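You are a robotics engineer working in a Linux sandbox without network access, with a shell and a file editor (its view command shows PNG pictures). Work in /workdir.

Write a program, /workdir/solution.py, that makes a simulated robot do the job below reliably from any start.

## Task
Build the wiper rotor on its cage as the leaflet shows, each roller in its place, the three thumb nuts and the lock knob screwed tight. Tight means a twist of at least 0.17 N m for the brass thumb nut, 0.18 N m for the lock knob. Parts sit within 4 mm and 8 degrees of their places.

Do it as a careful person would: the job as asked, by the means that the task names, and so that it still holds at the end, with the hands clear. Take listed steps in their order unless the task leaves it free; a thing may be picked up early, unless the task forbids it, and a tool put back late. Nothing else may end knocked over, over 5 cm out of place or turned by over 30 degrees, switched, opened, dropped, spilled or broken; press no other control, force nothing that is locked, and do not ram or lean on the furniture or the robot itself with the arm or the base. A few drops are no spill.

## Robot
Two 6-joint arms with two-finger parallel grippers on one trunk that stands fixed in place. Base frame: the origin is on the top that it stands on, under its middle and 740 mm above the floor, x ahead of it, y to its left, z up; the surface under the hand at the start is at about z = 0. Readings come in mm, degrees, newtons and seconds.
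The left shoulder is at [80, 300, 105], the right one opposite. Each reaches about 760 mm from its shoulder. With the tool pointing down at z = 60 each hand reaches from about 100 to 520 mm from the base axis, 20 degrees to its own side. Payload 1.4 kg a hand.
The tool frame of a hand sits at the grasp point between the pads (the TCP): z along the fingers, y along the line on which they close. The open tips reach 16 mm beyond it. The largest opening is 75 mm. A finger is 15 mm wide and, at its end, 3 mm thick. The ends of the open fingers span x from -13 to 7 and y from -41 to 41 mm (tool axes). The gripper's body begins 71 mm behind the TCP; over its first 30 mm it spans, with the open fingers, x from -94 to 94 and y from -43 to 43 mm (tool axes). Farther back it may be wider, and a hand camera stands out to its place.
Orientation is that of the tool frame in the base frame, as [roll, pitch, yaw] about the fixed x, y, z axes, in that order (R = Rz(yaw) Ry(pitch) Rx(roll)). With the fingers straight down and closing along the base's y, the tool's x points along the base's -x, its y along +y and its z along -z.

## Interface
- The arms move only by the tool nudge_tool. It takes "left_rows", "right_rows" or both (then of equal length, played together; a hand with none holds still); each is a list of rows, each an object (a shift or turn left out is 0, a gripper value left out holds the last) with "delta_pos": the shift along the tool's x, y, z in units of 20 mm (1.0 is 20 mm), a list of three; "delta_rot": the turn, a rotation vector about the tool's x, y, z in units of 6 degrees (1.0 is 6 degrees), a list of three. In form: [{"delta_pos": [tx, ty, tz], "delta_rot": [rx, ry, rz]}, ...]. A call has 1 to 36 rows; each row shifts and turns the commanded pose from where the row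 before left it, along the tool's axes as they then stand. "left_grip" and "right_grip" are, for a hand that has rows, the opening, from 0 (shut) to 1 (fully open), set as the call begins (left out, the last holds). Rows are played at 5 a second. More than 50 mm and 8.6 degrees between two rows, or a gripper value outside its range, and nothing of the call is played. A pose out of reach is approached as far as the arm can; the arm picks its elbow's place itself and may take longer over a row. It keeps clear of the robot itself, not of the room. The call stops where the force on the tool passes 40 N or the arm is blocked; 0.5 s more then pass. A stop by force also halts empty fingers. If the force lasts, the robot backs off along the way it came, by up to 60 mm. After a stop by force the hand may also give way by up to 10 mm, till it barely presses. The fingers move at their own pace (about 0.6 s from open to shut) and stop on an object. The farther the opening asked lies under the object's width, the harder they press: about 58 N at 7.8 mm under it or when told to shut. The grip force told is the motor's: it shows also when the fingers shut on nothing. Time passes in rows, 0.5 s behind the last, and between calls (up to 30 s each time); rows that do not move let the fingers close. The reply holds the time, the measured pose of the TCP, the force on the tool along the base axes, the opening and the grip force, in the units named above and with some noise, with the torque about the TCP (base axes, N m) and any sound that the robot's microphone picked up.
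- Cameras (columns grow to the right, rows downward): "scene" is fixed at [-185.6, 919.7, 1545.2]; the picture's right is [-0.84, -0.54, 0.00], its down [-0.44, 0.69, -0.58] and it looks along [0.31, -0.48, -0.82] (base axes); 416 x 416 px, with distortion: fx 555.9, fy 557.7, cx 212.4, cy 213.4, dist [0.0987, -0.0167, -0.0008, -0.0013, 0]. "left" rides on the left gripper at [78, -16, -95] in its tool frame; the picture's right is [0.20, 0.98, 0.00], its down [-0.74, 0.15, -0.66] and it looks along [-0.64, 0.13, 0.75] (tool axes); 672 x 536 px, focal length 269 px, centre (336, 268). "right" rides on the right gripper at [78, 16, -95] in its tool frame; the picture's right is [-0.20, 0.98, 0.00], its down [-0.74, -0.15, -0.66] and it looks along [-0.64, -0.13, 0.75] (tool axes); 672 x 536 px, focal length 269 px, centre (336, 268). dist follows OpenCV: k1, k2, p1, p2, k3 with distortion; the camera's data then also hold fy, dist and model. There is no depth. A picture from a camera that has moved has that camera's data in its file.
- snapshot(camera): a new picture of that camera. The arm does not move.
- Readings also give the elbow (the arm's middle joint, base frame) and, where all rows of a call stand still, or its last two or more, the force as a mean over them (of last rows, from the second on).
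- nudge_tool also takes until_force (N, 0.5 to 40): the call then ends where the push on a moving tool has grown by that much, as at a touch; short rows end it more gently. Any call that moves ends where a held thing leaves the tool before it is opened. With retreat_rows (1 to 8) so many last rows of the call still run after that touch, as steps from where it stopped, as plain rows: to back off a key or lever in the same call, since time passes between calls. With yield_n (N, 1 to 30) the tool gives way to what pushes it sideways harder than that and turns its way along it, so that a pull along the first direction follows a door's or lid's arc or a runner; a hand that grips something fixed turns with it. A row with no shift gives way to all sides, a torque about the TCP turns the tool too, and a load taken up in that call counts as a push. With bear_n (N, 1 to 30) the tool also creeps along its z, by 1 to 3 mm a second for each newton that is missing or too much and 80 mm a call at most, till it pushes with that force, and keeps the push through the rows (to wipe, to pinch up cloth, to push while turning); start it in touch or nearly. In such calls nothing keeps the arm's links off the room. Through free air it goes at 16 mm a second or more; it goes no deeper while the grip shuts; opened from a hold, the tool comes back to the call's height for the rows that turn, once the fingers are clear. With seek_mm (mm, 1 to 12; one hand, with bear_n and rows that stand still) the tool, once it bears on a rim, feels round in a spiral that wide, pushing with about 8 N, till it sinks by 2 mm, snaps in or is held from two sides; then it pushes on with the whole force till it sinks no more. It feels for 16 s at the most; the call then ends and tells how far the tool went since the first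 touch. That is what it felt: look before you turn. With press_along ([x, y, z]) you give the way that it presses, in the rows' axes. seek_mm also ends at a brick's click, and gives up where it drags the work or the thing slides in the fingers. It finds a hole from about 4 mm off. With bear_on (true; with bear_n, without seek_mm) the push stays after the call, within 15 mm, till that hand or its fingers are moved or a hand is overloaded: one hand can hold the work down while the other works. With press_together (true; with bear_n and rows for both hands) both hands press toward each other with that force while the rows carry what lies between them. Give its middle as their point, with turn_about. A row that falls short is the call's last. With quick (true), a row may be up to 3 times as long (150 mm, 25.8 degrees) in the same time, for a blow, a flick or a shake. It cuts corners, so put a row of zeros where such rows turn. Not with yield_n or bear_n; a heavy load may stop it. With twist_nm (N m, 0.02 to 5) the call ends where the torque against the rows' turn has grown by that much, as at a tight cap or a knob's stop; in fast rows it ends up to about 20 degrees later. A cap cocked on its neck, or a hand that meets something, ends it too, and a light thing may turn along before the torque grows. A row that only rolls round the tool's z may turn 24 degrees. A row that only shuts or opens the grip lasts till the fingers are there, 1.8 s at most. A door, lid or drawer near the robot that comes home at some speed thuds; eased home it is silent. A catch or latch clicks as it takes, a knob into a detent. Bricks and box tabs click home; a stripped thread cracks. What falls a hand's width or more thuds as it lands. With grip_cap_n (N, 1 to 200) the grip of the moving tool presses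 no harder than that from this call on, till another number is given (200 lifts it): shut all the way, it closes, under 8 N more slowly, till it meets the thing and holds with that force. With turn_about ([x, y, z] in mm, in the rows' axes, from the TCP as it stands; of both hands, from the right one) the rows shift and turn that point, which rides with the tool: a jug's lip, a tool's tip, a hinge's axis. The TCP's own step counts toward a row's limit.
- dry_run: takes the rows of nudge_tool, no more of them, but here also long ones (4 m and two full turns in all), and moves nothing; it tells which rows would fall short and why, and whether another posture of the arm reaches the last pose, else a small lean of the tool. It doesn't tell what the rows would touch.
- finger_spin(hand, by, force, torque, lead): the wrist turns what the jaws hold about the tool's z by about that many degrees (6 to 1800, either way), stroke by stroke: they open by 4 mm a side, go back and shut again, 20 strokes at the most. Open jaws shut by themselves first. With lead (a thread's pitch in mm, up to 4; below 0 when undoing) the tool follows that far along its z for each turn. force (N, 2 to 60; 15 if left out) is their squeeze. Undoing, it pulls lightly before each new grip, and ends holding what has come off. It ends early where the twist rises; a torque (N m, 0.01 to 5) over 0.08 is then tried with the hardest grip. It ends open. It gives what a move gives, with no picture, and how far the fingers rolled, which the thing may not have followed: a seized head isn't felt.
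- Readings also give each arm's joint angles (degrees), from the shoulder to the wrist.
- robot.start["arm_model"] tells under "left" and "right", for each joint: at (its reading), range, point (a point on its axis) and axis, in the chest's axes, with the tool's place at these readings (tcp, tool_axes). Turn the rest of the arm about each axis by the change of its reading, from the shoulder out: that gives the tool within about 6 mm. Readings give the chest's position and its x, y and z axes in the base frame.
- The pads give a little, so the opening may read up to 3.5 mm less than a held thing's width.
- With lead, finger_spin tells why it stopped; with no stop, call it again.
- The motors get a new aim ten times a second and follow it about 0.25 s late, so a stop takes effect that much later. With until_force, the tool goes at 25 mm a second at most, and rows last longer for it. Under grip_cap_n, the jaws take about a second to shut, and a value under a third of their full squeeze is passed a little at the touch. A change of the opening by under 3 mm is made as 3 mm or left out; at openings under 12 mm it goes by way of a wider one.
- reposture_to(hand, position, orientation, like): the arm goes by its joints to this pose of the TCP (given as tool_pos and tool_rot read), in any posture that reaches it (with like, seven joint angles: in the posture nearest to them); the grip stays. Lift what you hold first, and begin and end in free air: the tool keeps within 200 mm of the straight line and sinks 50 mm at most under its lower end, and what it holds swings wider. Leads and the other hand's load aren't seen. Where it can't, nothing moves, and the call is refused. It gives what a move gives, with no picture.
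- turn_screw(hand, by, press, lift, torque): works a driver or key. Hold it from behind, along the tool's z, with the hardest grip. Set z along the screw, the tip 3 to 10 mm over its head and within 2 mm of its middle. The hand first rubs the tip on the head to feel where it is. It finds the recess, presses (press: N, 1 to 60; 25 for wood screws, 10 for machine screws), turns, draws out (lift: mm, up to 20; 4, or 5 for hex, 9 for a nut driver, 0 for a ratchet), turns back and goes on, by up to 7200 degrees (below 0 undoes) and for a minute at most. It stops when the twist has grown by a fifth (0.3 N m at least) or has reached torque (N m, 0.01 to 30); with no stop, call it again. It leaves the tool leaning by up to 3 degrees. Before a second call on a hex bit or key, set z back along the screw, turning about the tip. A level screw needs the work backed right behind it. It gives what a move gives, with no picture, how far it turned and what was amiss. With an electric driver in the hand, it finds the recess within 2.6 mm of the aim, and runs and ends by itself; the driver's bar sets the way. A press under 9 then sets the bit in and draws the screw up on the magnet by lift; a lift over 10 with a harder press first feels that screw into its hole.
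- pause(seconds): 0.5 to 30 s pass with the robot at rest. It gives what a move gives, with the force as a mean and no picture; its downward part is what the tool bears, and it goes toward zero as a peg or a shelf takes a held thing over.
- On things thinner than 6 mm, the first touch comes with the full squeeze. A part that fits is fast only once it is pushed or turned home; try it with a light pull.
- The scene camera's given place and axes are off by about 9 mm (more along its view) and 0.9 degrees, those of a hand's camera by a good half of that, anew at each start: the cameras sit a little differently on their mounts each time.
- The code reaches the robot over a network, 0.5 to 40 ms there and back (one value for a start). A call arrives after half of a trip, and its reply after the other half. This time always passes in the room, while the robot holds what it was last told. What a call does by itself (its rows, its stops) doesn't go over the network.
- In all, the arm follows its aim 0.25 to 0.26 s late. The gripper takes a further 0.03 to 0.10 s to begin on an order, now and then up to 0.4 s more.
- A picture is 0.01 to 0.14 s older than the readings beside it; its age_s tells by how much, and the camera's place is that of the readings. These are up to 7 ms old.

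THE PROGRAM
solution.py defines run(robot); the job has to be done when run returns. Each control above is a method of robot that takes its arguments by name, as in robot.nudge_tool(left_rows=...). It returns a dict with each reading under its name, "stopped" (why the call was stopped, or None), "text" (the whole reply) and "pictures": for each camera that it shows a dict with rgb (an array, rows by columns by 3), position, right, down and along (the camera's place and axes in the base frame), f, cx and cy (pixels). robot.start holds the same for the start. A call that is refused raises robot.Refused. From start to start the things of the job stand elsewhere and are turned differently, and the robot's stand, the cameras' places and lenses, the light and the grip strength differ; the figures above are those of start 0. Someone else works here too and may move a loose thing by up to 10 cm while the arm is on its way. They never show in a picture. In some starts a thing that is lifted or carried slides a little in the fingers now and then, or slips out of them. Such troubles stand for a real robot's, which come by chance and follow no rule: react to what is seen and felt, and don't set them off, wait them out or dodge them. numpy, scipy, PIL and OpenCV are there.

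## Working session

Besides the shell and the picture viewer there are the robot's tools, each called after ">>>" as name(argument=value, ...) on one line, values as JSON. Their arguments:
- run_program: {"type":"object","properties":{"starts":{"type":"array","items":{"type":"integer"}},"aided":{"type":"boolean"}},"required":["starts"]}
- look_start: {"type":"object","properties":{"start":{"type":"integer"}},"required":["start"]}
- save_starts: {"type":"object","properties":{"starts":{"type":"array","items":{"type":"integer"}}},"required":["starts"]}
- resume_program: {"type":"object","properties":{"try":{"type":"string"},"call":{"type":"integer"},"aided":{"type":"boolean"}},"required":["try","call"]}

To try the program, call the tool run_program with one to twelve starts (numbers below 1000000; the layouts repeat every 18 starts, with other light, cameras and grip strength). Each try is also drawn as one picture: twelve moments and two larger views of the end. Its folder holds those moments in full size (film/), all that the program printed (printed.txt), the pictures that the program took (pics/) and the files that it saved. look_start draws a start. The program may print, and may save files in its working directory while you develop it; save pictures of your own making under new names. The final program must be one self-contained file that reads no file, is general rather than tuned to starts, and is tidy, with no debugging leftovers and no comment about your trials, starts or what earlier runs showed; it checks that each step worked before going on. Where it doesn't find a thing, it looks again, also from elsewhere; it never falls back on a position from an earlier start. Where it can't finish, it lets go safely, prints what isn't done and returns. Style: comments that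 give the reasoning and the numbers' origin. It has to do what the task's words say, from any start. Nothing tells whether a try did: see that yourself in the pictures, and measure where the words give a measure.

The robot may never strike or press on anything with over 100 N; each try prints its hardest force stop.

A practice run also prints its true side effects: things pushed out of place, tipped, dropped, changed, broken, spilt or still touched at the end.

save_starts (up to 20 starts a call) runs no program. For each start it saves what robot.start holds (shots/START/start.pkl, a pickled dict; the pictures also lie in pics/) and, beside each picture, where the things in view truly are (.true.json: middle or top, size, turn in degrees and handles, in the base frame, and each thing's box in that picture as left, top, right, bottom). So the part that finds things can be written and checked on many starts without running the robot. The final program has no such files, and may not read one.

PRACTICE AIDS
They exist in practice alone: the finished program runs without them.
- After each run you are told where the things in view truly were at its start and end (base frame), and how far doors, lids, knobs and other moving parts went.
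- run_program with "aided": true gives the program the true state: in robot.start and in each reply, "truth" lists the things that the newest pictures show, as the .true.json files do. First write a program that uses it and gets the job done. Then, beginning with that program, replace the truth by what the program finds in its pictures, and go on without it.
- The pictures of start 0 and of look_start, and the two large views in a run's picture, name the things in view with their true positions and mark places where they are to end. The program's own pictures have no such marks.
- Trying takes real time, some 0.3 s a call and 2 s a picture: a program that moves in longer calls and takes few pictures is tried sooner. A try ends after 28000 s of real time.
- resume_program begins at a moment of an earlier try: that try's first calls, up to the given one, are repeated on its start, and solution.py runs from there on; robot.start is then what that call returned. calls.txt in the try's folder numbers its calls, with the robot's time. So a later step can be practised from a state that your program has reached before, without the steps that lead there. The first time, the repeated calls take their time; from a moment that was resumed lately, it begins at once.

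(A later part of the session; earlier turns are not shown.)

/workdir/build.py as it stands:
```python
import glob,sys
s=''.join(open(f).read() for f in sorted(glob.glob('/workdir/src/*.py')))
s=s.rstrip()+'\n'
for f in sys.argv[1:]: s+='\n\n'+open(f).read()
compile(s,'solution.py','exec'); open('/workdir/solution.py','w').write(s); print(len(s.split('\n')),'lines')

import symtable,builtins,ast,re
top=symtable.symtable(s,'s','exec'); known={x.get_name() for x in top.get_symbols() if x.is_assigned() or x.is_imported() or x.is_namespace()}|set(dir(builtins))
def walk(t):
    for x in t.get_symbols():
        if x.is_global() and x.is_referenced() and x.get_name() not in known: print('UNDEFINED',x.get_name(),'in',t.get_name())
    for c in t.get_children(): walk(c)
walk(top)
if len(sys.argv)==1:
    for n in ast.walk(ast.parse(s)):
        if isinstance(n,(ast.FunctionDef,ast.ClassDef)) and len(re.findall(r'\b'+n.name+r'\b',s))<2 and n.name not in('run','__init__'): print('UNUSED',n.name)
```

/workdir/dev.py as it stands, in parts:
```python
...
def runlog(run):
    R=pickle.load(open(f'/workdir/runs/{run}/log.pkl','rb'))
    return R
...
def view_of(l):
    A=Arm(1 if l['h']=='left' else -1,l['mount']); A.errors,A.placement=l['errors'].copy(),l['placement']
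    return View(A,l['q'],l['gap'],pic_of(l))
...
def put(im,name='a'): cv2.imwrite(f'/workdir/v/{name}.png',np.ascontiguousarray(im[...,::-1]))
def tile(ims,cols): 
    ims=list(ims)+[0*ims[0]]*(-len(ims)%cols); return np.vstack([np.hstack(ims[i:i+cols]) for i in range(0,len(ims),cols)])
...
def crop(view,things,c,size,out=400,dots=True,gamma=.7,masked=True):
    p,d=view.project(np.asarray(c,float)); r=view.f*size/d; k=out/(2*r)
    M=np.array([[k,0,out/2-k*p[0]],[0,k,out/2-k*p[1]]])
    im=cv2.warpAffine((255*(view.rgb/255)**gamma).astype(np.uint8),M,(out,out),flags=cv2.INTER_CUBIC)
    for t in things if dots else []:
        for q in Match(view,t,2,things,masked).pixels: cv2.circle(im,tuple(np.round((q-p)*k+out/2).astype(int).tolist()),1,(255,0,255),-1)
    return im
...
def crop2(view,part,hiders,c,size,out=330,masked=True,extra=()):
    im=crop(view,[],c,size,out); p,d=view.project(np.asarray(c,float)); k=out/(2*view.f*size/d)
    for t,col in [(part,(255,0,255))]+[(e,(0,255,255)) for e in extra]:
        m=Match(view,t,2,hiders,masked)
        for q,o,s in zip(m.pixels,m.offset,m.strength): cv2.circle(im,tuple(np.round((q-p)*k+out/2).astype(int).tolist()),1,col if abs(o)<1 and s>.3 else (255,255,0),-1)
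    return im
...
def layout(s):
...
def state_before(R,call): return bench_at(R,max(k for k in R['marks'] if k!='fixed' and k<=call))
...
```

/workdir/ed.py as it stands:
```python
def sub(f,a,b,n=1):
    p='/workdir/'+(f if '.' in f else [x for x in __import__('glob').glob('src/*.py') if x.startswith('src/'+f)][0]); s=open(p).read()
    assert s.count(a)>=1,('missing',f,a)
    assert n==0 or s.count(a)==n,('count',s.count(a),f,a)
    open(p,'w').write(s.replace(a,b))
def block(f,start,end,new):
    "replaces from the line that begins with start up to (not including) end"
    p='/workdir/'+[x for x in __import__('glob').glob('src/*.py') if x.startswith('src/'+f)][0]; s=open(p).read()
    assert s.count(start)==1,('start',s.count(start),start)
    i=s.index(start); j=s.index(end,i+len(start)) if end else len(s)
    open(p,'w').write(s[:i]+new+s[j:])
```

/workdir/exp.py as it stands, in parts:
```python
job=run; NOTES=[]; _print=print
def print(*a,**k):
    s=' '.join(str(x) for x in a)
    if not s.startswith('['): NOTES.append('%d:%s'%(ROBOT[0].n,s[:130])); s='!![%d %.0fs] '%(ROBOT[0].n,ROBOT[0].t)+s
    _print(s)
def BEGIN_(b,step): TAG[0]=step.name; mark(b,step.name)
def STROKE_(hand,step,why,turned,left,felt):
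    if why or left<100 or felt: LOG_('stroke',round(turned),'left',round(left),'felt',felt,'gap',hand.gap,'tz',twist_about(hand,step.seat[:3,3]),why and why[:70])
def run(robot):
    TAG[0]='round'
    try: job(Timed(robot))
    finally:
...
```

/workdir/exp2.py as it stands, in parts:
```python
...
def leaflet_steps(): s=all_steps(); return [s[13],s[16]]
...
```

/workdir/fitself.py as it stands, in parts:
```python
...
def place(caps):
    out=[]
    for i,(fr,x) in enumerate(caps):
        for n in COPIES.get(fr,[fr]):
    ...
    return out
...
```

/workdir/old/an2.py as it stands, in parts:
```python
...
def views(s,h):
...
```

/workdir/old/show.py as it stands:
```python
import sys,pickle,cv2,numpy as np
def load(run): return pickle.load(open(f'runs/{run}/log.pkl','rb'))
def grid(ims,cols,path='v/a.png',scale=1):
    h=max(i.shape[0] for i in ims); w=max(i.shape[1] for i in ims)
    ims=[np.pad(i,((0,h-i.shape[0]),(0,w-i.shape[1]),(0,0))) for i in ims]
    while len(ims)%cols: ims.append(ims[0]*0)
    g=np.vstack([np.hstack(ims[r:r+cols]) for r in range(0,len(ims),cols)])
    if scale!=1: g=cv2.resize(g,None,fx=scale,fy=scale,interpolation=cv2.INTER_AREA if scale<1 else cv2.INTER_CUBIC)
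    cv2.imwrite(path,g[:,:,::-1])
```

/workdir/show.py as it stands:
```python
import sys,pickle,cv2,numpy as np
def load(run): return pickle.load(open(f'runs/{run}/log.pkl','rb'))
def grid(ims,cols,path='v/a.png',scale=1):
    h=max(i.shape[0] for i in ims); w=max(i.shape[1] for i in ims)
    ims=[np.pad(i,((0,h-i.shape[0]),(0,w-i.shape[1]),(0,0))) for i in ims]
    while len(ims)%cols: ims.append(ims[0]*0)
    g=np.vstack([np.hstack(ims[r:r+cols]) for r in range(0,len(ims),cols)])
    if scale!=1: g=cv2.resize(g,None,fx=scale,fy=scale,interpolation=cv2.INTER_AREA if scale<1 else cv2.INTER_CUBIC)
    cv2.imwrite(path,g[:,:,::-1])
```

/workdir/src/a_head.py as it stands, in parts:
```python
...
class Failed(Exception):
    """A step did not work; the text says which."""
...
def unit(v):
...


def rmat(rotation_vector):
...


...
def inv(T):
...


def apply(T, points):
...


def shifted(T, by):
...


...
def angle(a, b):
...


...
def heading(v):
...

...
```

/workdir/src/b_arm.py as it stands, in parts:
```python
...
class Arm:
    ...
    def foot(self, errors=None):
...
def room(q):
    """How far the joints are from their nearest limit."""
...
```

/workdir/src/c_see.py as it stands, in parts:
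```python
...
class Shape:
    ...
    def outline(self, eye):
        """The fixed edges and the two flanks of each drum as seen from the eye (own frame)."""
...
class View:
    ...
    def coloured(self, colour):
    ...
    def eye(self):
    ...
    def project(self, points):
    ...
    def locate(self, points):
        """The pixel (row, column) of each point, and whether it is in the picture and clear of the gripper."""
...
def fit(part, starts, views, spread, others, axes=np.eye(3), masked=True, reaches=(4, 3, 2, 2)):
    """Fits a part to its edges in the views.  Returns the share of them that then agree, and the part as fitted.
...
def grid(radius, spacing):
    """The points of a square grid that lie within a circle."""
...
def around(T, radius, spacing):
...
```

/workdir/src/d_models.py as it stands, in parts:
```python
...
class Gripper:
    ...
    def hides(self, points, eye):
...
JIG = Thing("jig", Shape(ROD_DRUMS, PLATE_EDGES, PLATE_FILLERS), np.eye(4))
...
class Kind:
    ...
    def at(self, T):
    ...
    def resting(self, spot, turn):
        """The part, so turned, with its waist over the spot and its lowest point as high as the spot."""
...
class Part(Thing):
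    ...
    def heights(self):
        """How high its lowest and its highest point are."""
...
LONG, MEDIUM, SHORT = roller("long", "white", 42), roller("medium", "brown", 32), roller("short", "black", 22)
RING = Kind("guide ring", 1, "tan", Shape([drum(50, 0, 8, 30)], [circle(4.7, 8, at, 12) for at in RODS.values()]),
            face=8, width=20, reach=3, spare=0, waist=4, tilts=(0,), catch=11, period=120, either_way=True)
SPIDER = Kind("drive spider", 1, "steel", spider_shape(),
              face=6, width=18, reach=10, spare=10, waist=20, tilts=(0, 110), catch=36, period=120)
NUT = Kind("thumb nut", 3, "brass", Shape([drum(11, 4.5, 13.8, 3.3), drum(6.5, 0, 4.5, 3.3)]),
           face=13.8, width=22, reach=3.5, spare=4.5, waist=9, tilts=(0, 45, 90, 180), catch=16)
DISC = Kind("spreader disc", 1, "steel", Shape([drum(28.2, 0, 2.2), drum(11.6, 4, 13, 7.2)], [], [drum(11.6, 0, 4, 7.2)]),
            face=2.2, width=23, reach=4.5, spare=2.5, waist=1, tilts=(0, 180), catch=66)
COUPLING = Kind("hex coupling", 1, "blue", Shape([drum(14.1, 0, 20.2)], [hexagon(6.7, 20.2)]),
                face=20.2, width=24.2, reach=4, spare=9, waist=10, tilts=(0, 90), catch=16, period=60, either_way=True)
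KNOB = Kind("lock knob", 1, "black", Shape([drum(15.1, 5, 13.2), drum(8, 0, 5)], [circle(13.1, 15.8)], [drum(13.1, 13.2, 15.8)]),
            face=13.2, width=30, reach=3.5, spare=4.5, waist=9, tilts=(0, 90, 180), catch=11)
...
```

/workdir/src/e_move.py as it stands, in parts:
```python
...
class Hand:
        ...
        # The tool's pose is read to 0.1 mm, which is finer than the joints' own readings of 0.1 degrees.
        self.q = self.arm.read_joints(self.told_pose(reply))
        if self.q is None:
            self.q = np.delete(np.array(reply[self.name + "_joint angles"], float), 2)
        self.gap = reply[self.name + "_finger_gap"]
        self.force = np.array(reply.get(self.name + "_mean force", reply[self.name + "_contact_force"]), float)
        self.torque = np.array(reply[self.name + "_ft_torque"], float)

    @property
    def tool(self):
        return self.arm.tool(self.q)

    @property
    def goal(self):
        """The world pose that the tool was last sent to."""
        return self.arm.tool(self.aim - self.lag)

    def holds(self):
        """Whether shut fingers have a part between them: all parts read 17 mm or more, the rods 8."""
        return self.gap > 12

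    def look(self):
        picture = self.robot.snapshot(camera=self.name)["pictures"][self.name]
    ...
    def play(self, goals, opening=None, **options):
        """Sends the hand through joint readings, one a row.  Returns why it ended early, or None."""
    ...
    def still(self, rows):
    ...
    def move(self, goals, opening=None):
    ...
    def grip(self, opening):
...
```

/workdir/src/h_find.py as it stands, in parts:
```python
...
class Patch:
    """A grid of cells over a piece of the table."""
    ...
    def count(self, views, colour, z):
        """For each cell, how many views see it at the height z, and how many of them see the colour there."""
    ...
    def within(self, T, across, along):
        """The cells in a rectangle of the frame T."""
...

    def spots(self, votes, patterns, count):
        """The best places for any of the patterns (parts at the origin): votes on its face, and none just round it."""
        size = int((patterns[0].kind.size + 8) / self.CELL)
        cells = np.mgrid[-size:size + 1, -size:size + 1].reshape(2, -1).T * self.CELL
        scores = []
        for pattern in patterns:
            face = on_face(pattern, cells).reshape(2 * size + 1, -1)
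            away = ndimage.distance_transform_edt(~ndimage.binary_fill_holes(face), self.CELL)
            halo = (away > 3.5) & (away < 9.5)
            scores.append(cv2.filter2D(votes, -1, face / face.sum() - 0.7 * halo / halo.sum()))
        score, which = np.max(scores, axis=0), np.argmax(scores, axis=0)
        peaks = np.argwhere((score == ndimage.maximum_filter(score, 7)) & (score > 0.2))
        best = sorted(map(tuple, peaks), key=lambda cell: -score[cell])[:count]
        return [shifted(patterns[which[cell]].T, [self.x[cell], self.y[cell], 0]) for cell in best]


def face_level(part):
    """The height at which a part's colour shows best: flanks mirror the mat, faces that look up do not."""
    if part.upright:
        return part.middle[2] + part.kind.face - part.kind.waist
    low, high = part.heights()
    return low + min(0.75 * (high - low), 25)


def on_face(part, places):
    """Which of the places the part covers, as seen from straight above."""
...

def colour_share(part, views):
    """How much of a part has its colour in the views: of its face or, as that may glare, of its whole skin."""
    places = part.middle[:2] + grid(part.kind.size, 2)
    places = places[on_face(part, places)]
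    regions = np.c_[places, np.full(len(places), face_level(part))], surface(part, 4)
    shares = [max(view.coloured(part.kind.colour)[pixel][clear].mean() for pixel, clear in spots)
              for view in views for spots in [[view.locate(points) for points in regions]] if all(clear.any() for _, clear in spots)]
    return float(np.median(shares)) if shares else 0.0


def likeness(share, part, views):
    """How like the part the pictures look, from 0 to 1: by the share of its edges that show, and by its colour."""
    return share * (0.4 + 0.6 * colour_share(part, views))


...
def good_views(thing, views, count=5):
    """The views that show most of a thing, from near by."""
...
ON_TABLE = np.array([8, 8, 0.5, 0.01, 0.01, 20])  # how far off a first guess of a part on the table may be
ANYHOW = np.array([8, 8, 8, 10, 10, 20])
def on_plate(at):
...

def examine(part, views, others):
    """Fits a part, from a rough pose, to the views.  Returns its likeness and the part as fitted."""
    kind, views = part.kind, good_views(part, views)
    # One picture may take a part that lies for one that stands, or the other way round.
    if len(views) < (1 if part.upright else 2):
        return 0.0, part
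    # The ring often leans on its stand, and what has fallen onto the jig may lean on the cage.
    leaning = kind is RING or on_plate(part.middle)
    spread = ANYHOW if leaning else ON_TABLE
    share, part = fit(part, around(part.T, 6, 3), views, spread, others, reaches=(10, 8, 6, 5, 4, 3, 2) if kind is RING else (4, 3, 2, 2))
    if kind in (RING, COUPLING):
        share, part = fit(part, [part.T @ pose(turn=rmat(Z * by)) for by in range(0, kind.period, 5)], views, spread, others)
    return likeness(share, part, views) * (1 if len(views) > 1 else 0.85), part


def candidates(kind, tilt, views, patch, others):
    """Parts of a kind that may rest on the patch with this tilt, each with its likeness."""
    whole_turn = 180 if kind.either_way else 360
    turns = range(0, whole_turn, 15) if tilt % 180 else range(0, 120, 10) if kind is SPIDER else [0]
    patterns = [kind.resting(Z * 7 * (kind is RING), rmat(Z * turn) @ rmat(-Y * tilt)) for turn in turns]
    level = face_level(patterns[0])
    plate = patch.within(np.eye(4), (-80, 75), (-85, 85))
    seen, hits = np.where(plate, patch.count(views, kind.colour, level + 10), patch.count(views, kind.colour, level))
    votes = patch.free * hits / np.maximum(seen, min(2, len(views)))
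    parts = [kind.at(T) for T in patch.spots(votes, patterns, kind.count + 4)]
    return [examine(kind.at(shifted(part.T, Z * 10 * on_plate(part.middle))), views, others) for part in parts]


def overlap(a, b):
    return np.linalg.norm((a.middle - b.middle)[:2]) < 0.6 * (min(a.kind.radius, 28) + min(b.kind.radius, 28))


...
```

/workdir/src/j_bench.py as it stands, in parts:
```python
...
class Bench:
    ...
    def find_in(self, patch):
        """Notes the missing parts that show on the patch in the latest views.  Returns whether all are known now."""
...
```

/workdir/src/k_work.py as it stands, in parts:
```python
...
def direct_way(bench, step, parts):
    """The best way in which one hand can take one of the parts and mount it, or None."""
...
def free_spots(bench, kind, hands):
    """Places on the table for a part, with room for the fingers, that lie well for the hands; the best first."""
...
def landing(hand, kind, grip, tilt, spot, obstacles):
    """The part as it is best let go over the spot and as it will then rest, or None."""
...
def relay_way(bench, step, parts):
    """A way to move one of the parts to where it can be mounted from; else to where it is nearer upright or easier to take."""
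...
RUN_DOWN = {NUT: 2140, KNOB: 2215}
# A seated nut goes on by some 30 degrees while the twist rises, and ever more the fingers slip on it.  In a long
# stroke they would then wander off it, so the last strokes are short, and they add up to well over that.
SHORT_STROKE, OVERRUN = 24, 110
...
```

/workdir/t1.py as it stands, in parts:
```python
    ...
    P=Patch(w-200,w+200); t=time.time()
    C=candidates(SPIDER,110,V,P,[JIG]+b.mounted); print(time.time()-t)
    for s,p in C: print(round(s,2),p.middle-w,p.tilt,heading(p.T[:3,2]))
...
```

```bash
cd /workdir; export OMP_NUM_THREADS=1; cp -r src old/src_027pre; cat > t2.py <<'E'
from ed import *
block('h','    def spots(self, votes, patterns, count):','def face_level(part):','''    def spots(self, votes, patterns, count):
        """The best places for any of the patterns (parts at the origin): votes on it, and none just round it.

        The votes are given for one level, that of its face, or for several, each of which then cuts a slice from it.
        """
        size = int((patterns[0].kind.size + 8) / self.CELL)
        cells = np.mgrid[-size:size + 1, -size:size + 1].reshape(2, -1).T * self.CELL
        scores = np.zeros((len(patterns),) + self.x.shape)
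        for (number, pattern), level in itertools.product(enumerate(patterns), votes):
            face = (on_face(pattern, cells) if len(votes) == 1 else in_slice(pattern, cells, level)).reshape(2 * size + 1, -1)
            away = ndimage.distance_transform_edt(~ndimage.binary_fill_holes(face), self.CELL)
            halo = (away > 3.5) & (away < 9.5)
            scores[number] += cv2.filter2D(votes[level], -1, face / face.sum() - 0.7 * halo / halo.sum()) / len(votes)
        score, which = scores.max(axis=0), scores.argmax(axis=0)
        peaks = np.argwhere((score == ndimage.maximum_filter(score, 7)) & (score > 0.2))
        best = sorted(map(tuple, peaks), key=lambda cell: -score[cell])[:count]
        return [shifted(patterns[which[cell]].T, [self.x[cell], self.y[cell], 0]) for cell in best]


''')
sub('h','def colour_share(part, views):','''def in_slice(part, places, z):
    """Which of the places lie in the part at the height z."""
    x, y, radius, bottom, top, _ = part.shape.solids.T
    a, b, c = apply(inv(part.T), np.c_[places, np.full(len(places), z)]).T[..., None]
    return ((np.hypot(a - x, b - y) < radius) & (bottom < c) & (c < top)).any(axis=1)


def colour_share(part, views):''')
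block('h','    level = face_level(patterns[0])','    parts = [kind.at(T) for T in patch.spots','''    # A spider that lies has no one face: its shaft slopes, and one of its arms stands up.
    levels = (9, 18, 27, 45, 65) if kind is SPIDER and tilt else [face_level(patterns[0])]
    plate, votes = patch.within(np.eye(4), (-80, 75), (-85, 85)), {}
    for level in levels:
        seen, hits = np.where(plate, patch.count(views, kind.colour, level + 10), patch.count(views, kind.colour, level))
        votes[level] = patch.free * hits / np.maximum(seen, min(2, len(views)))
''')
sub('d','tilts=(0, 110)','tilts=(0, 112)')
E
python3 t2.py; sed -i 's/SPIDER,110/SPIDER,112/; s/-Y\*110/-Y*112/' t1.py; cat >> t1.py <<'E'
R=runlog('021_start29'); L=[l for l in R['log'] if 328<=l['call']<=345]; b=state_before(R,328); w=apply(b.base,[144,-720,11])
ims=[]
for run,lo,hi,c in (('021_start23',305,319,[267,128,12]),('021_start29',328,345,[144,-720,11])):
    R=runlog(run); b=state_before(R,lo); V=[view_of(l) for l in R['log'] if lo<=l['call']<=hi]; w=apply(b.base,c)
    for v in [v for v in V if v.locate(w[None])[1][0]][:5]:
        v.fine=(np.dstack([v.coloured('steel'),v.coloured('mat'),0*v.open]).astype(np.int16)*255*64); ims.append(crop(v,[],w,65,300))
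put(tile(ims,5),'b')
E
python3 t1.py
```

```text
2.1722371578216553
0.21 [72.87 -8.31 21.27] 111.02347729844956 30.543234710673563
0.26 [16.3  10.26 10.68] 111.99941620092679 149.9983141635213
0.14 [-173.17   58.22   10.4 ] 111.99952336517715 -0.9142520261904543
0.28 [22.12 25.17 10.66] 111.99858827390197 -179.7784858763349
0.11 [-178.96   72.72   10.92] 111.99969505591055 15.165948148360767
(np.float64(0.0), np.float64(76.60778469675795)) [[  0.78   0.    66.12]
 [ 23.25  34.64  10.49]
 [ 23.25 -34.64  10.49]
 [-48.21   0.     3.18]]
2.5014684200286865
0.22 [126.66 -48.02  11.59] 112.00049567254845 90.34883520209405
0.18 [-169.82  -91.62   11.72] 112.00029514871815 15.604430141607786
0.22 [ 97.32 -47.66  10.99] 112.00303108996383 90.12851308788053
0.22 [ 72.96 -47.2   11.25] 112.00390070235939 90.05260342856228
0.2 [-140.26  -47.79   10.71] 112.00311755775179 89.44795170198725
(np.float64(0.0), np.float64(76.60778469675795)) [[  0.78   0.    66.12]
 [ 23.25  34.64  10.49]
 [ 23.25 -34.64  10.49]
 [-48.21   0.     3.18]]
```

View /workdir/v/b.png

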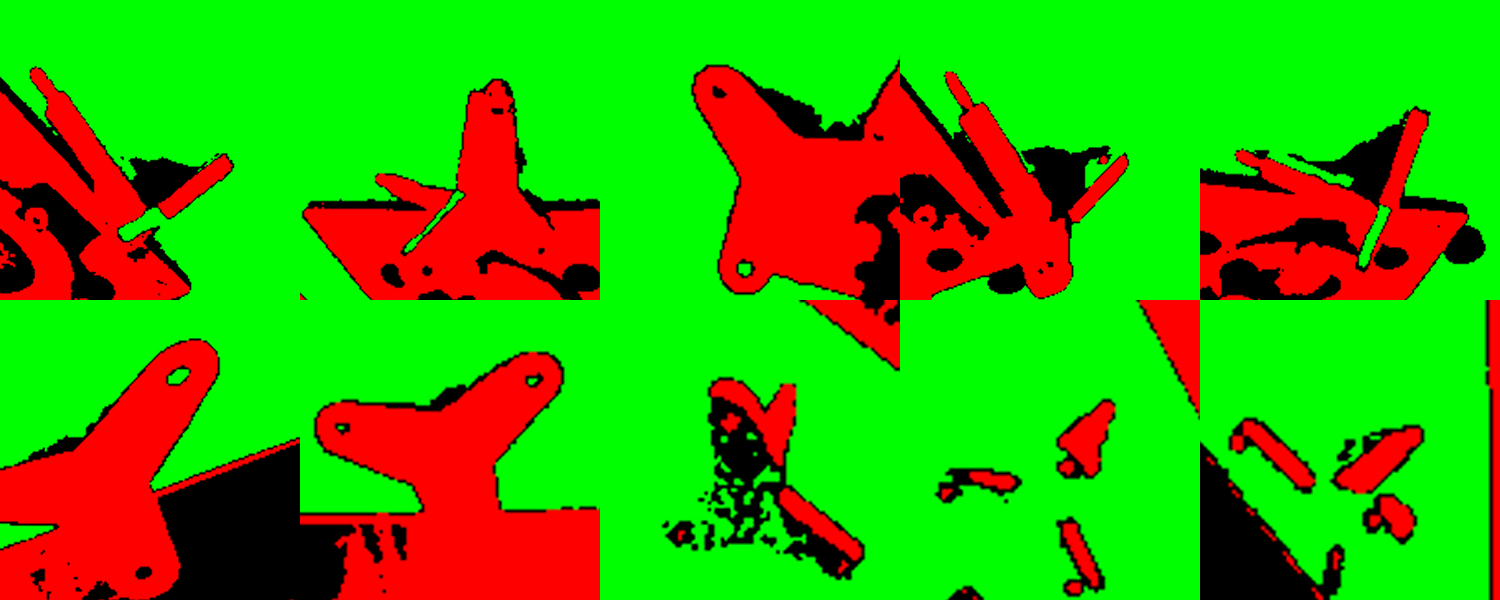

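View /workdir/v/a.png

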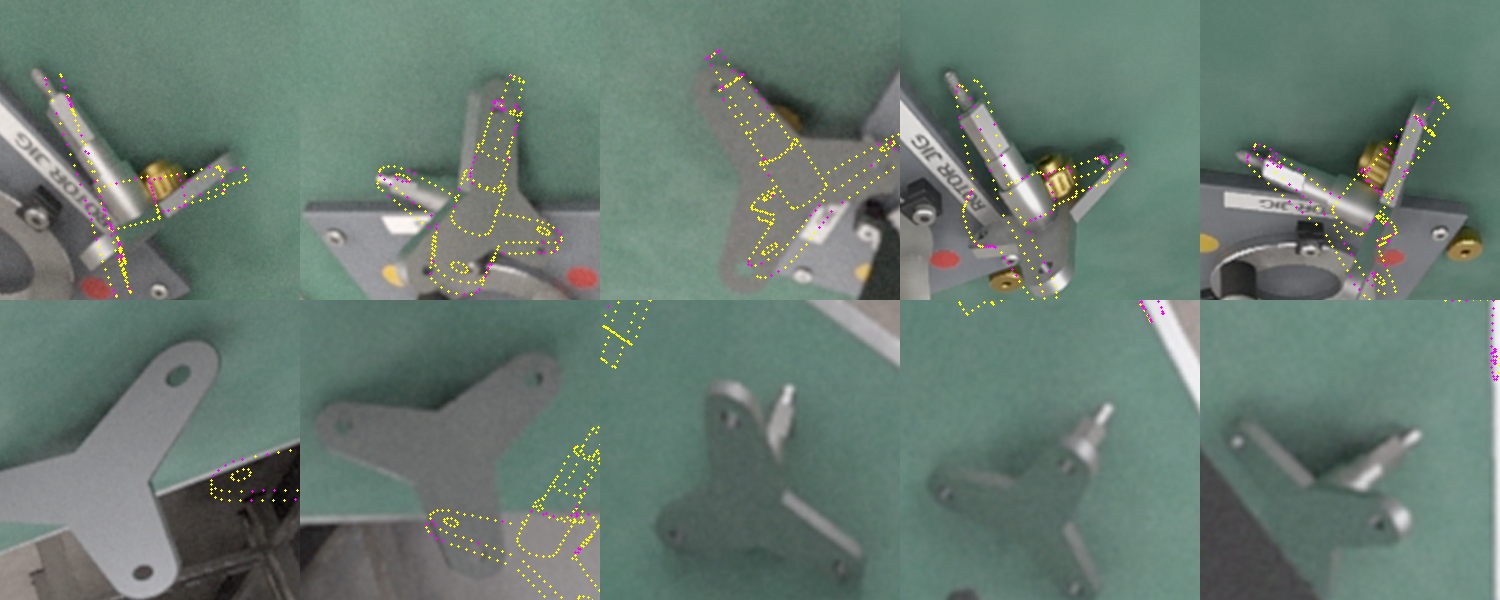

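```bash
cd /workdir; export OMP_NUM_THREADS=1; cat > t3.py <<'E'
from dev import *
def sweep_poses(part, views, others):
    shifts=np.array([[x,y,0] for x,y in grid(36,3)])
    slopes=[]
    for view in views:
        g=cv2.GaussianBlur(view.fine.astype(np.float32)/64,(0,0),1.0)
        gx,gy=(cv2.Sobel(g,-1,*d)/8 for d in ((1,0),(0,1)))
        # structure tensor, saturated
        t=np.dstack([(gx*gx-gy*gy).sum(2),2*(gx*gy).sum(2)]); t/=np.linalg.norm(t,axis=2,keepdims=True)+SAT**2
        slopes.append(cv2.GaussianBlur(t,(0,0),BL))
    scored=[]
    for yaw,roll in itertools.product(range(0,360,8),(0,-8,8)):
        p=part.kind.resting(part.middle*[1,1,0],rmat(Z*yaw)@rmat(-Y*part.tilt)@rmat(Z*roll)); sc=0;n=0
        for view,t in zip(views,slopes):
            rows=p.shape.outline(apply(inv(p.T),view.eye))[::2]; pts=apply(p.T,rows[:,:3]); keep=~p.hides(pts,view.eye); pts=pts[keep]
            al=unit(view.project(pts+.1*rows[keep,3:]@p.T[:3,:3].T)[0]-view.project(pts)[0]); d=np.c_[al[:,1]**2-al[:,0]**2,-2*al[:,0]*al[:,1]]
            pix,ok=view.locate(pts+shifts[:,None]); sc=sc+((t[pix]*d).sum(2)*ok).sum(1); n+=len(pts)
        i=sc.argmax(); scored.append((sc[i]/n,shifted(p.T,shifts[i])))
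    return sorted(scored,key=lambda s:-s[0])
SAT,BL=3,1.5
ims=[]
for run,lo,hi,c in (('021_start23',305,319,[267,128,12]),('021_start29',328,345,[144,-720,11])):
    R=runlog(run); b=state_before(R,lo); L=[l for l in R['log'] if lo<=l['call']<=hi]
    V=[view_of(l) for l in L]; w=apply(b.base,c)
    p=SPIDER.resting(w*[1,1,0]+[10,8,0],rmat(-Y*112)); G=good_views(p,V); t=time.time()
    S=sweep_poses(p,G[:4],[JIG]); print(len(G),time.time()-t,[(round(s,2),round(heading(T[:3,2]))) for s,T in S[:10]])
    p=SPIDER.at(S[0][1]); sh,p=fit(p,[T for s,T in S[:8]],G,ANYHOW,[JIG],reaches=(8,6,5,4,3,2,2)); print(sh,colour_share(p,G),p.tilt,p.heights(),p.middle-w)
    ok=[v for v in V if v.locate(w[None])[1][0]][:5]
    ims+=[crop2(v,p,[JIG],w,65,300) for v in ok]
put(tile(ims,5))
E
python3 t3.py
```

```text
5 3.737919807434082 [(np.float64(0.22), -84), (np.float64(0.19), -76), (np.float64(0.18), 28), (np.float64(0.18), 36), (np.float64(0.18), -84), (np.float64(0.17), 36), (np.float64(0.17), -84), (np.float64(0.17), 20), (np.float64(0.17), -76), (np.float64(0.16), 28)]
0.6666507341474763 0.7562862669245648 115.35192754734483 (np.float64(0.17833361129321545), np.float64(79.8603134872738)) [15.1   2.25 14.58]
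5 3.592297315597534 [(np.float64(0.39), -68), (np.float64(0.33), -60), (np.float64(0.29), -84), (np.float64(0.27), -76), (np.float64(0.26), -76), (np.float64(0.26), -52), (np.float64(0.25), -60), (np.float64(0.24), -68), (np.float64(0.22), -44), (np.float64(0.22), -68)]
0.7188119293018511 0.3013698630136986 112.2548342601935 (np.float64(0.009100483356748512), np.float64(76.80714005594639)) [-15.97  11.21  11.87]
```

View /workdir/v/a.png

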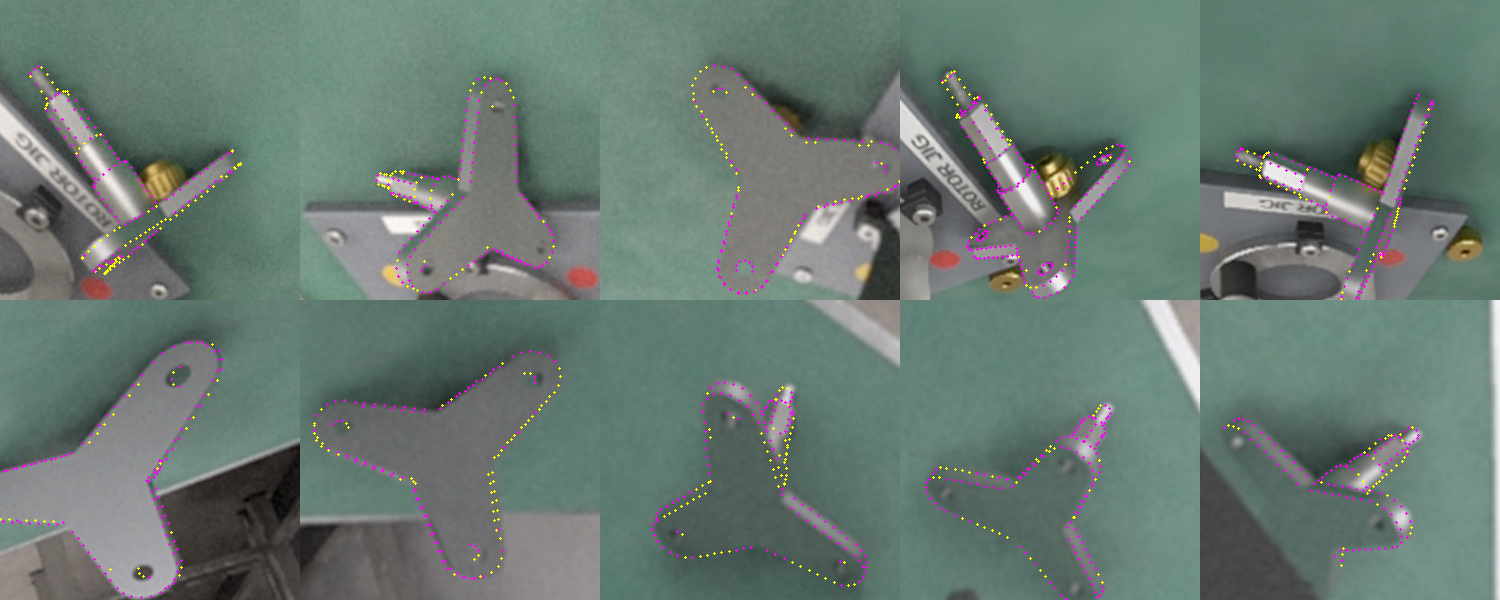

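```bash
cd /workdir; export OMP_NUM_THREADS=1; cp old/src_027pre/h_find.py src/; cat > t2.py <<'E'
from ed import *
sub('h','''    return share * (0.4 + 0.6 * colour_share(part, views))
''','''    if part.kind is SPIDER and not part.upright:
        # Its underside mirrors the mat, but its many edges are telling enough.
        return share
    return share * (0.4 + 0.6 * colour_share(part, views))
''')
sub('h','def examine(part, views, others):','''def poses_by_edges(part, views):
    """The poses, near a rough place, in which a lying part's edges best run along those of the pictures."""
    shifts, fields = np.array([[x, y, 0] for x, y in grid(36, 3)]), []
    for view in views:
        smooth = cv2.GaussianBlur(view.fine / np.float32(64), (0, 0), 1)
        dx, dy = (cv2.Sobel(smooth, -1, *order) / 8 for order in ((1, 0), (0, 1)))
        # Doubling an edge's angle makes light-to-dark and dark-to-light alike; from 3 grey levels a pixel on it counts in full.
        field = np.dstack([(dy * dy - dx * dx).sum(axis=2), -2 * (dx * dy).sum(axis=2)])
        fields.append(cv2.GaussianBlur(field / (np.linalg.norm(field, axis=2, keepdims=True) + 3 ** 2), (0, 0), 1.5))
    scored = []
    # With one side on the jig's plate it is rolled by 8 degrees.
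    for bearing, roll in itertools.product(range(0, 360, 8), (0, -8, 8)):
        turned = part.kind.resting(part.middle * [1, 1, 0], rmat(Z * bearing) @ rmat(-Y * part.tilt) @ rmat(Z * roll))
        agreements = []
        for view, field in zip(views, fields):
            rows = part.shape.outline(apply(inv(turned.T), view.eye))[::2]
            rows = rows[~turned.hides(apply(turned.T, rows[:, :3]), view.eye)]
            points = apply(turned.T, rows[:, :3])
            a, b = unit(view.project(points + 0.1 * rows[:, 3:] @ turned.T[:3, :3].T)[0] - view.project(points)[0]).T
            pixel, clear = view.locate(points + shifts[:, None])
            agreements.append((field[pixel] * np.c_[a * a - b * b, 2 * a * b]).sum(axis=2) * clear)
        score = np.hstack(agreements).mean(axis=1)
        scored.append((score.max(), shifted(turned.T, shifts[score.argmax()])))
    return [T for _, T in sorted(scored, key=lambda pair: -pair[0])[:8]]


def examine(part, views, others):''')
block('h','    # The ring often leans on its stand','    if kind in (RING, COUPLING):','''    # The ring often leans on its stand, and what has fallen onto the jig may lean on the cage.
    sprawling = kind is SPIDER and not part.upright
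    spread = ANYHOW if kind is RING or sprawling or on_plate(part.middle) else ON_TABLE
    # Of a spider that lies, the colour gives neither the turn nor more than a rough place.
    starts = poses_by_edges(part, views[:4]) if sprawling else around(part.T, 6, 3)
    share, part = fit(kind.at(starts[0]) if sprawling else part, starts, views, spread, others,
                      reaches=(10, 8, 6, 5, 4, 3, 2) if kind is RING or sprawling else (4, 3, 2, 2))
''')
E
python3 t2.py; cat > t1.py <<'E'
from dev import *
for run,lo,hi,c in (('021_start23',305,319,[267,128,12]),('021_start29',328,345,[144,-720,11])):
    R=runlog(run); b=state_before(R,lo); L=[l for l in R['log'] if lo<=l['call']<=hi]
    V=[view_of(l) for l in L]; w=apply(b.base,c)
    P=Patch(w-200,w+200); t=time.time()
    C=candidates(SPIDER,112,V,P,[JIG]+b.mounted); print(time.time()-t)
    for s,p in C: print(round(s,2),p.middle-w,p.tilt,heading(p.T[:3,2]))
b=layout(0); step=leaflet_steps()[13]
b.mounted=[s.kind.at(s.seat) for s in leaflet_steps()[:13]]; b.loose=[p for p in b.loose if p.kind in (NUT,DISC,COUPLING,KNOB)]
rng=np.random.default_rng(0); spots=free_spots(b,SPIDER,[b.hands[0]])+free_spots(b,SPIDER,[b.hands[1]])
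for i in range(8):
    sp=spots[rng.integers(len(spots))]; p=SPIDER.resting(sp,rmat(Z*rng.uniform(0,360))@rmat(-Y*112)); b.loose.append(p); t=time.time()
    w=direct_way(b,step,[p]) or relay_way(b,step,[p]); b.loose.remove(p)
    print(apply(inv(b.base),sp),round(heading(p.T[:3,2])),w and (w.hand.name,round(w.rating,1),round(angle((p.T@w.grip)[:3,2],-Z)),round(angle(w.grip[:3,2],-Z)),w.landing and (round(w.landing.tilt),round(angle((w.landing.T@w.grip)[:3,2],-Z)))),round(time.time()-t))
E
python3 t1.py
```

```text
10.152363300323486
0.2 [-173.61  107.1    11.07] 110.4983103240811 149.33844713318013
0.17 [-167.03   97.54    8.65] 116.16838863062446 90.96774062361878
0.0 [-194.     79.     10.66] 111.99999999995372 -7.016709298534876e-15
0.27 [ 115.81 -210.08   10.07] 113.71178612156613 -52.21130510432805
0.28 [ 109.09 -161.82   13.03] 112.801811492014 -101.02721039342617
18.214789867401123
0.34 [103.43 -48.24   8.26] 114.73398546359186 89.69464743030306
0.34 [ 76.69 -48.79   8.3 ] 114.99841395144215 89.8288588710823
0.23 [-155.87  -54.28    7.18] 113.65607729238117 82.9763500731333
0.34 [127.43 -48.24   8.24] 114.76153721463966 90.08452898763888
0.25 [135.24 -47.07  14.89] 115.97268253849896 86.70723413825645
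[ 250. -520.    0.] -83 ('right', np.float64(1.2), 30, 142, (112, 30)) 5
[ 330. -500.    0.] -165 ('right', np.float64(-3.5), 50, 62, (25, 37)) 2
[350. 140.   0.] 113 ('left', np.float64(-3.5), 50, 62, (25, 37)) 2
[390. 300.   0.] 149 ('left', np.float64(-3.0), 50, 62, (25, 37)) 2
[ 350. -460.    0.] 83 ('right', np.float64(-12.4), 50, 62, (25, 37)) 1
[ 330. -500.    0.] 16 ('right', np.float64(1.1), 30, 142, (112, 30)) 6
[ 290. -540.    0.] 114 ('right', np.float64(-2.1), 50, 62, (25, 37)) 1
[ 190. -560.    0.] -179 ('right', np.float64(-3.9), 50, 62, (25, 37)) 1
```

```bash
cd /workdir; export OMP_NUM_THREADS=1; cat > t1.py <<'E'
from dev import *
ims=[]
for run,lo,hi,c in (('021_start23',305,314,[267,128,12]),('021_start23',305,319,[267,128,12]),('021_start23',320,345,[267,128,12]),('021_start29',328,345,[144,-720,11])):
    R=runlog(run); b=state_before(R,lo); L=[l for l in R['log'] if lo<=l['call']<=hi]
    V=[view_of(l) for l in L]; w=apply(b.base,c)
    P=Patch(w-250,w+250)
    for level in (20,35,50,62):
        seen,hits=P.count(V,'steel',level); votes=hits/np.maximum(seen,2)
        S=P.spots(votes,[SHORT.at(np.eye(4))],8); print(run,len(V),level,[round(np.linalg.norm((T[:3,3]-w)[:2])) for T in S])
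        ims.append(cv2.resize((255*votes).astype(np.uint8),(250,250))[...,None].repeat(3,2))
put(tile(ims,4))
E
python3 t1.py
```

```text
021_start23 5 20 [148, 119, 88, 110, 245, 134, 279, 91]
021_start23 5 35 [126, 68, 103, 64, 238, 153, 74, 233]
021_start23 5 50 [99, 142, 69, 73, 49, 152, 160, 50]
021_start23 5 62 [89, 146, 169, 250, 95, 104, 62, 232]
021_start23 7 20 [264, 148, 201, 88, 110, 249, 81, 186]
021_start23 7 35 [190, 126, 11, 231, 221, 56, 64, 54]
021_start23 7 50 [100, 43, 69, 50, 142, 98, 189, 177]
021_start23 7 62 [102, 26, 248, 32, 340, 15, 319, 95]
021_start23 12 20 [152, 228, 263, 266, 255, 53, 78, 198]
021_start23 12 35 [152, 258, 306, 216, 64, 242, 15, 82]
021_start23 12 50 [255, 250, 310, 260, 254, 265, 226, 294]
021_start23 12 62 [309, 269, 308, 251, 249, 86, 251, 279]
021_start29 9 20 [305, 297, 102, 181, 10, 73, 258, 270]
021_start29 9 35 [299, 301, 64, 200, 227, 291, 276, 129]
021_start29 9 50 [296, 265, 311, 342, 276, 231, 253, 257]
021_start29 9 62 [265, 235, 279, 266, 336, 264, 293, 64]
```

```bash
cd /workdir; export OMP_NUM_THREADS=1; cat > t2.py <<'E'
from ed import *
block('h','    def spots(self, votes, patterns, count):','def face_level(part):','''    def spots(self, votes, patterns, count):
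        """The best places for any of the patterns (parts at the origin): votes on it, and none just round it.

        The votes are given for one level, that of its face, or for several, each of which then cuts a slice from it.
        """
        size = int((patterns[0].kind.size + 8) / self.CELL)
        cells = np.mgrid[-size:size + 1, -size:size + 1].reshape(2, -1).T * self.CELL
        scores = np.zeros((len(patterns),) + self.x.shape)
        for (number, pattern), level in itertools.product(enumerate(patterns), votes):
            face = (on_face(pattern, cells) if len(votes) == 1 else in_slice(pattern, cells, level)).reshape(2 * size + 1, -1)
            away = ndimage.distance_transform_edt(~ndimage.binary_fill_holes(face), self.CELL)
            halo = (away > 3.5) & (away < 9.5)
            scores[number] += cv2.filter2D(votes[level], -1, face / face.sum() - 0.7 * halo / halo.sum()) / len(votes)
        score, which = scores.max(axis=0), scores.argmax(axis=0)
        peaks = np.argwhere((score == ndimage.maximum_filter(score, 7)) & (score > 0.2))
        best = sorted(map(tuple, peaks), key=lambda cell: -score[cell])[:count]
        return [shifted(patterns[which[cell]].T, [self.x[cell], self.y[cell], 0]) for cell in best]


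''')
sub('h','def colour_share(part, views):','''def in_slice(part, places, z):
    """Which of the places lie in the part at the height z."""
    x, y, radius, bottom, top, _ = part.shape.solids.T
    a, b, c = apply(inv(part.T), np.c_[places, np.full(len(places), z)]).T[..., None]
    return ((np.hypot(a - x, b - y) < radius) & (bottom < c) & (c < top)).any(axis=1)


def colour_share(part, views):''')
block('h','    level = face_level(patterns[0])','    parts = [kind.at(T) for T in patch.spots','''    # A spider that lies has no one face: its shaft slopes, and one of its arms stands up.
    levels = (9, 18, 27, 45, 65) if patterns[0].sprawls else [face_level(patterns[0])]
    plate, votes = patch.within(np.eye(4), (-80, 75), (-85, 85)), {}
    for level in levels:
        seen, hits = np.where(plate, patch.count(views, kind.colour, level + 10), patch.count(views, kind.colour, level))
        votes[level] = patch.free * hits / np.maximum(seen, min(2, len(views)))
''')
sub('h','''    sprawling = kind is SPIDER and not part.upright
''','')
sub('h','sprawling','part.sprawls',0)
sub('h','    if part.kind is SPIDER and not part.upright:\n','    if part.sprawls:\n')
sub('d','''    @property
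    def middle(self):''','''    @property
    def sprawls(self):
        """Whether it is the spider and has fallen over; it then rests on two arms and the tip of its shaft."""
        return self.kind is SPIDER and not self.upright

    @property
    def middle(self):''')
E
python3 t2.py; cat > t1.py <<'E'
from dev import *
for run,lo,hi,c in (('021_start23',305,312,[267,128,12]),('021_start23',305,314,[267,128,12]),('021_start23',305,319,[267,128,12]),('021_start29',328,345,[144,-720,11])):
    R=runlog(run); b=state_before(R,lo); L=[l for l in R['log'] if lo<=l['call']<=hi]
    b.views=[view_of(l) for l in L]; w=apply(b.base,c); b.loose=[p for p in b.loose if p.kind is not SPIDER]; b.missing=lambda:[SPIDER]; n=len(b.loose); t=time.time()
    b.find_in(Patch(w-250,w+250)); print(len(L),[(round(p.score,2),p.middle-w,p.tilt) for p in b.loose[n:]],time.time()-t)
E
python3 t1.py
```

```text
4 [] 12.957428693771362
5 [] 13.651759386062622
7 [] 23.309199571609497
9 [] 18.367581605911255
```

```bash
cd /workdir; export OMP_NUM_THREADS=1; cat > t1.py <<'E'
from dev import *
import dev
ex=examine
def examine2(p,v,o):
    s,q=ex(p,v,o); print('  ',round(p.tilt),(p.middle-w)[:2],'->',round(s,2),q.middle-w,round(heading(q.T[:3,2]))); return s,q
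dev.examine=examine2
for run,lo,hi,c in (('021_start23',305,314,[267,128,12]),('021_start23',305,319,[267,128,12]),('021_start29',328,345,[144,-720,11])):
    R=runlog(run); b=state_before(R,lo); L=[l for l in R['log'] if lo<=l['call']<=hi]
    b.views=[view_of(l) for l in L]; w=apply(b.base,c); b.loose=[p for p in b.loose if p.kind is not SPIDER]; b.missing=lambda:[SPIDER]; n=len(b.loose); t=time.time()
    SPIDER.tilts=(112,)
    b.find_in(Patch(w-250,w+250)); print(len(L),[(round(p.score,2),p.middle-w,p.tilt) for p in b.loose[n:]],time.time()-t)
E
python3 t1.py
```

```text
   112 [20.  2.] -> 0.67 [15.5   2.21 14.39] -82
   112 [65. -4.] -> 0.45 [28.33 -0.49 13.67] -89
   112 [101.  41.] -> 0.35 [120.13  30.76  14.25] 42
   112 [ 131. -181.] -> 0.32 [ 152.01 -205.97   10.84] -180
   112 [59. 20.] -> 0.38 [67.16 30.67  9.72] 1
5 [] 13.617645740509033
   112 [20.  2.] -> 0.72 [15.17  2.32 14.46] -82
   112 [74. -4.] -> 0.38 [41.2   3.1  14.23] -85
   112 [-172.   56.] -> 0.16 [-169.35   80.56   18.2 ] 122
   112 [ 17. -22.] -> 0.72 [15.17  2.32 14.46] -82
   112 [32. 29.] -> 0.72 [15.17  2.32 14.46] -82
7 [] 18.618261575698853
   112 [-214. -205.] -> 0.24 [-233.17 -174.47   15.22] 100
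   112 [-196. -214.] -> 0.21 [-228.14 -198.78   12.62] 9
   112 [-214.  -49.] -> 0.28 [-180.04  -47.37   10.76] 89
   112 [-199.  -73.] -> 0.29 [-212.53  -60.66   11.67] -136
   112 [-214.  -91.] -> 0.3 [-212.54  -59.23   11.97] -139
9 [] 20.114906787872314
```

```bash
cd /workdir; export OMP_NUM_THREADS=1; cat > t2.py <<'E'
from ed import *
sub('h','''def overlap(a, b):
    return np''','''def overlap(a, b):
    """Whether two parts cannot both be where they are thought to be.  Under a spider that lies there is room."""
    return a.sprawls == b.sprawls and np''')
sub('k','''# A seated nut goes on by some 30 degrees while the twist rises, and ever more the fingers slip on it.  In a long
# stroke they would then wander off it, so the last strokes are short, and they add up to well over that.''','''# A seated nut goes on by some 30 degrees while the twist rises and the fingers begin to slip on it.  In a long
# stroke they would then wander off it, so the last strokes are short, and they add up to well over those 30 degrees.''')
E
python3 t2.py; cat > inject.py <<'E'
# ---- development only: lets go of parts on their way, to practise finding them again
DROP={'rng':None,'plan':None}
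_begin=BEGIN_; _settle=Hand.settle
def BEGIN_(b,step):
    _begin(b,step)
    if DROP['rng'] is None: DROP['rng']=np.random.default_rng(int(abs(sum(ROBOT[0].start['left_tool_pos'])*1000+sum(ROBOT[0].start['right_tool_pos'])*10)))
    r=DROP['rng']; p={RING:.4,SPIDER:.5,NUT:.35,DISC:.6,COUPLING:.6,KNOB:.6}.get(step.kind,.09)
    DROP['plan']=r.random() if r.random()<p else None
def settle(self,q,rows=(),opening=None):
    if self.held is not None and DROP['plan'] is not None and len(rows)>8:
        k=max(1,int(DROP['plan']**1.3*(len(rows)-3))); DROP['plan']=None
        self.move(list(rows[:k])); why=self.play(list(rows[k:k+2]),self.gap+20); self.play(self.still(3),0)
        T=inv(self.arm.foot())@self.tool
        raise Failed('TEST DROP at %s'%np.round(T[:3,3]))
    return _settle(self,q,rows,opening)
Hand.settle=settle
E
python3 build.py hooks.py exp.py inject.py
```

```text
2389 lines
UNDEFINED STATE in restore
```

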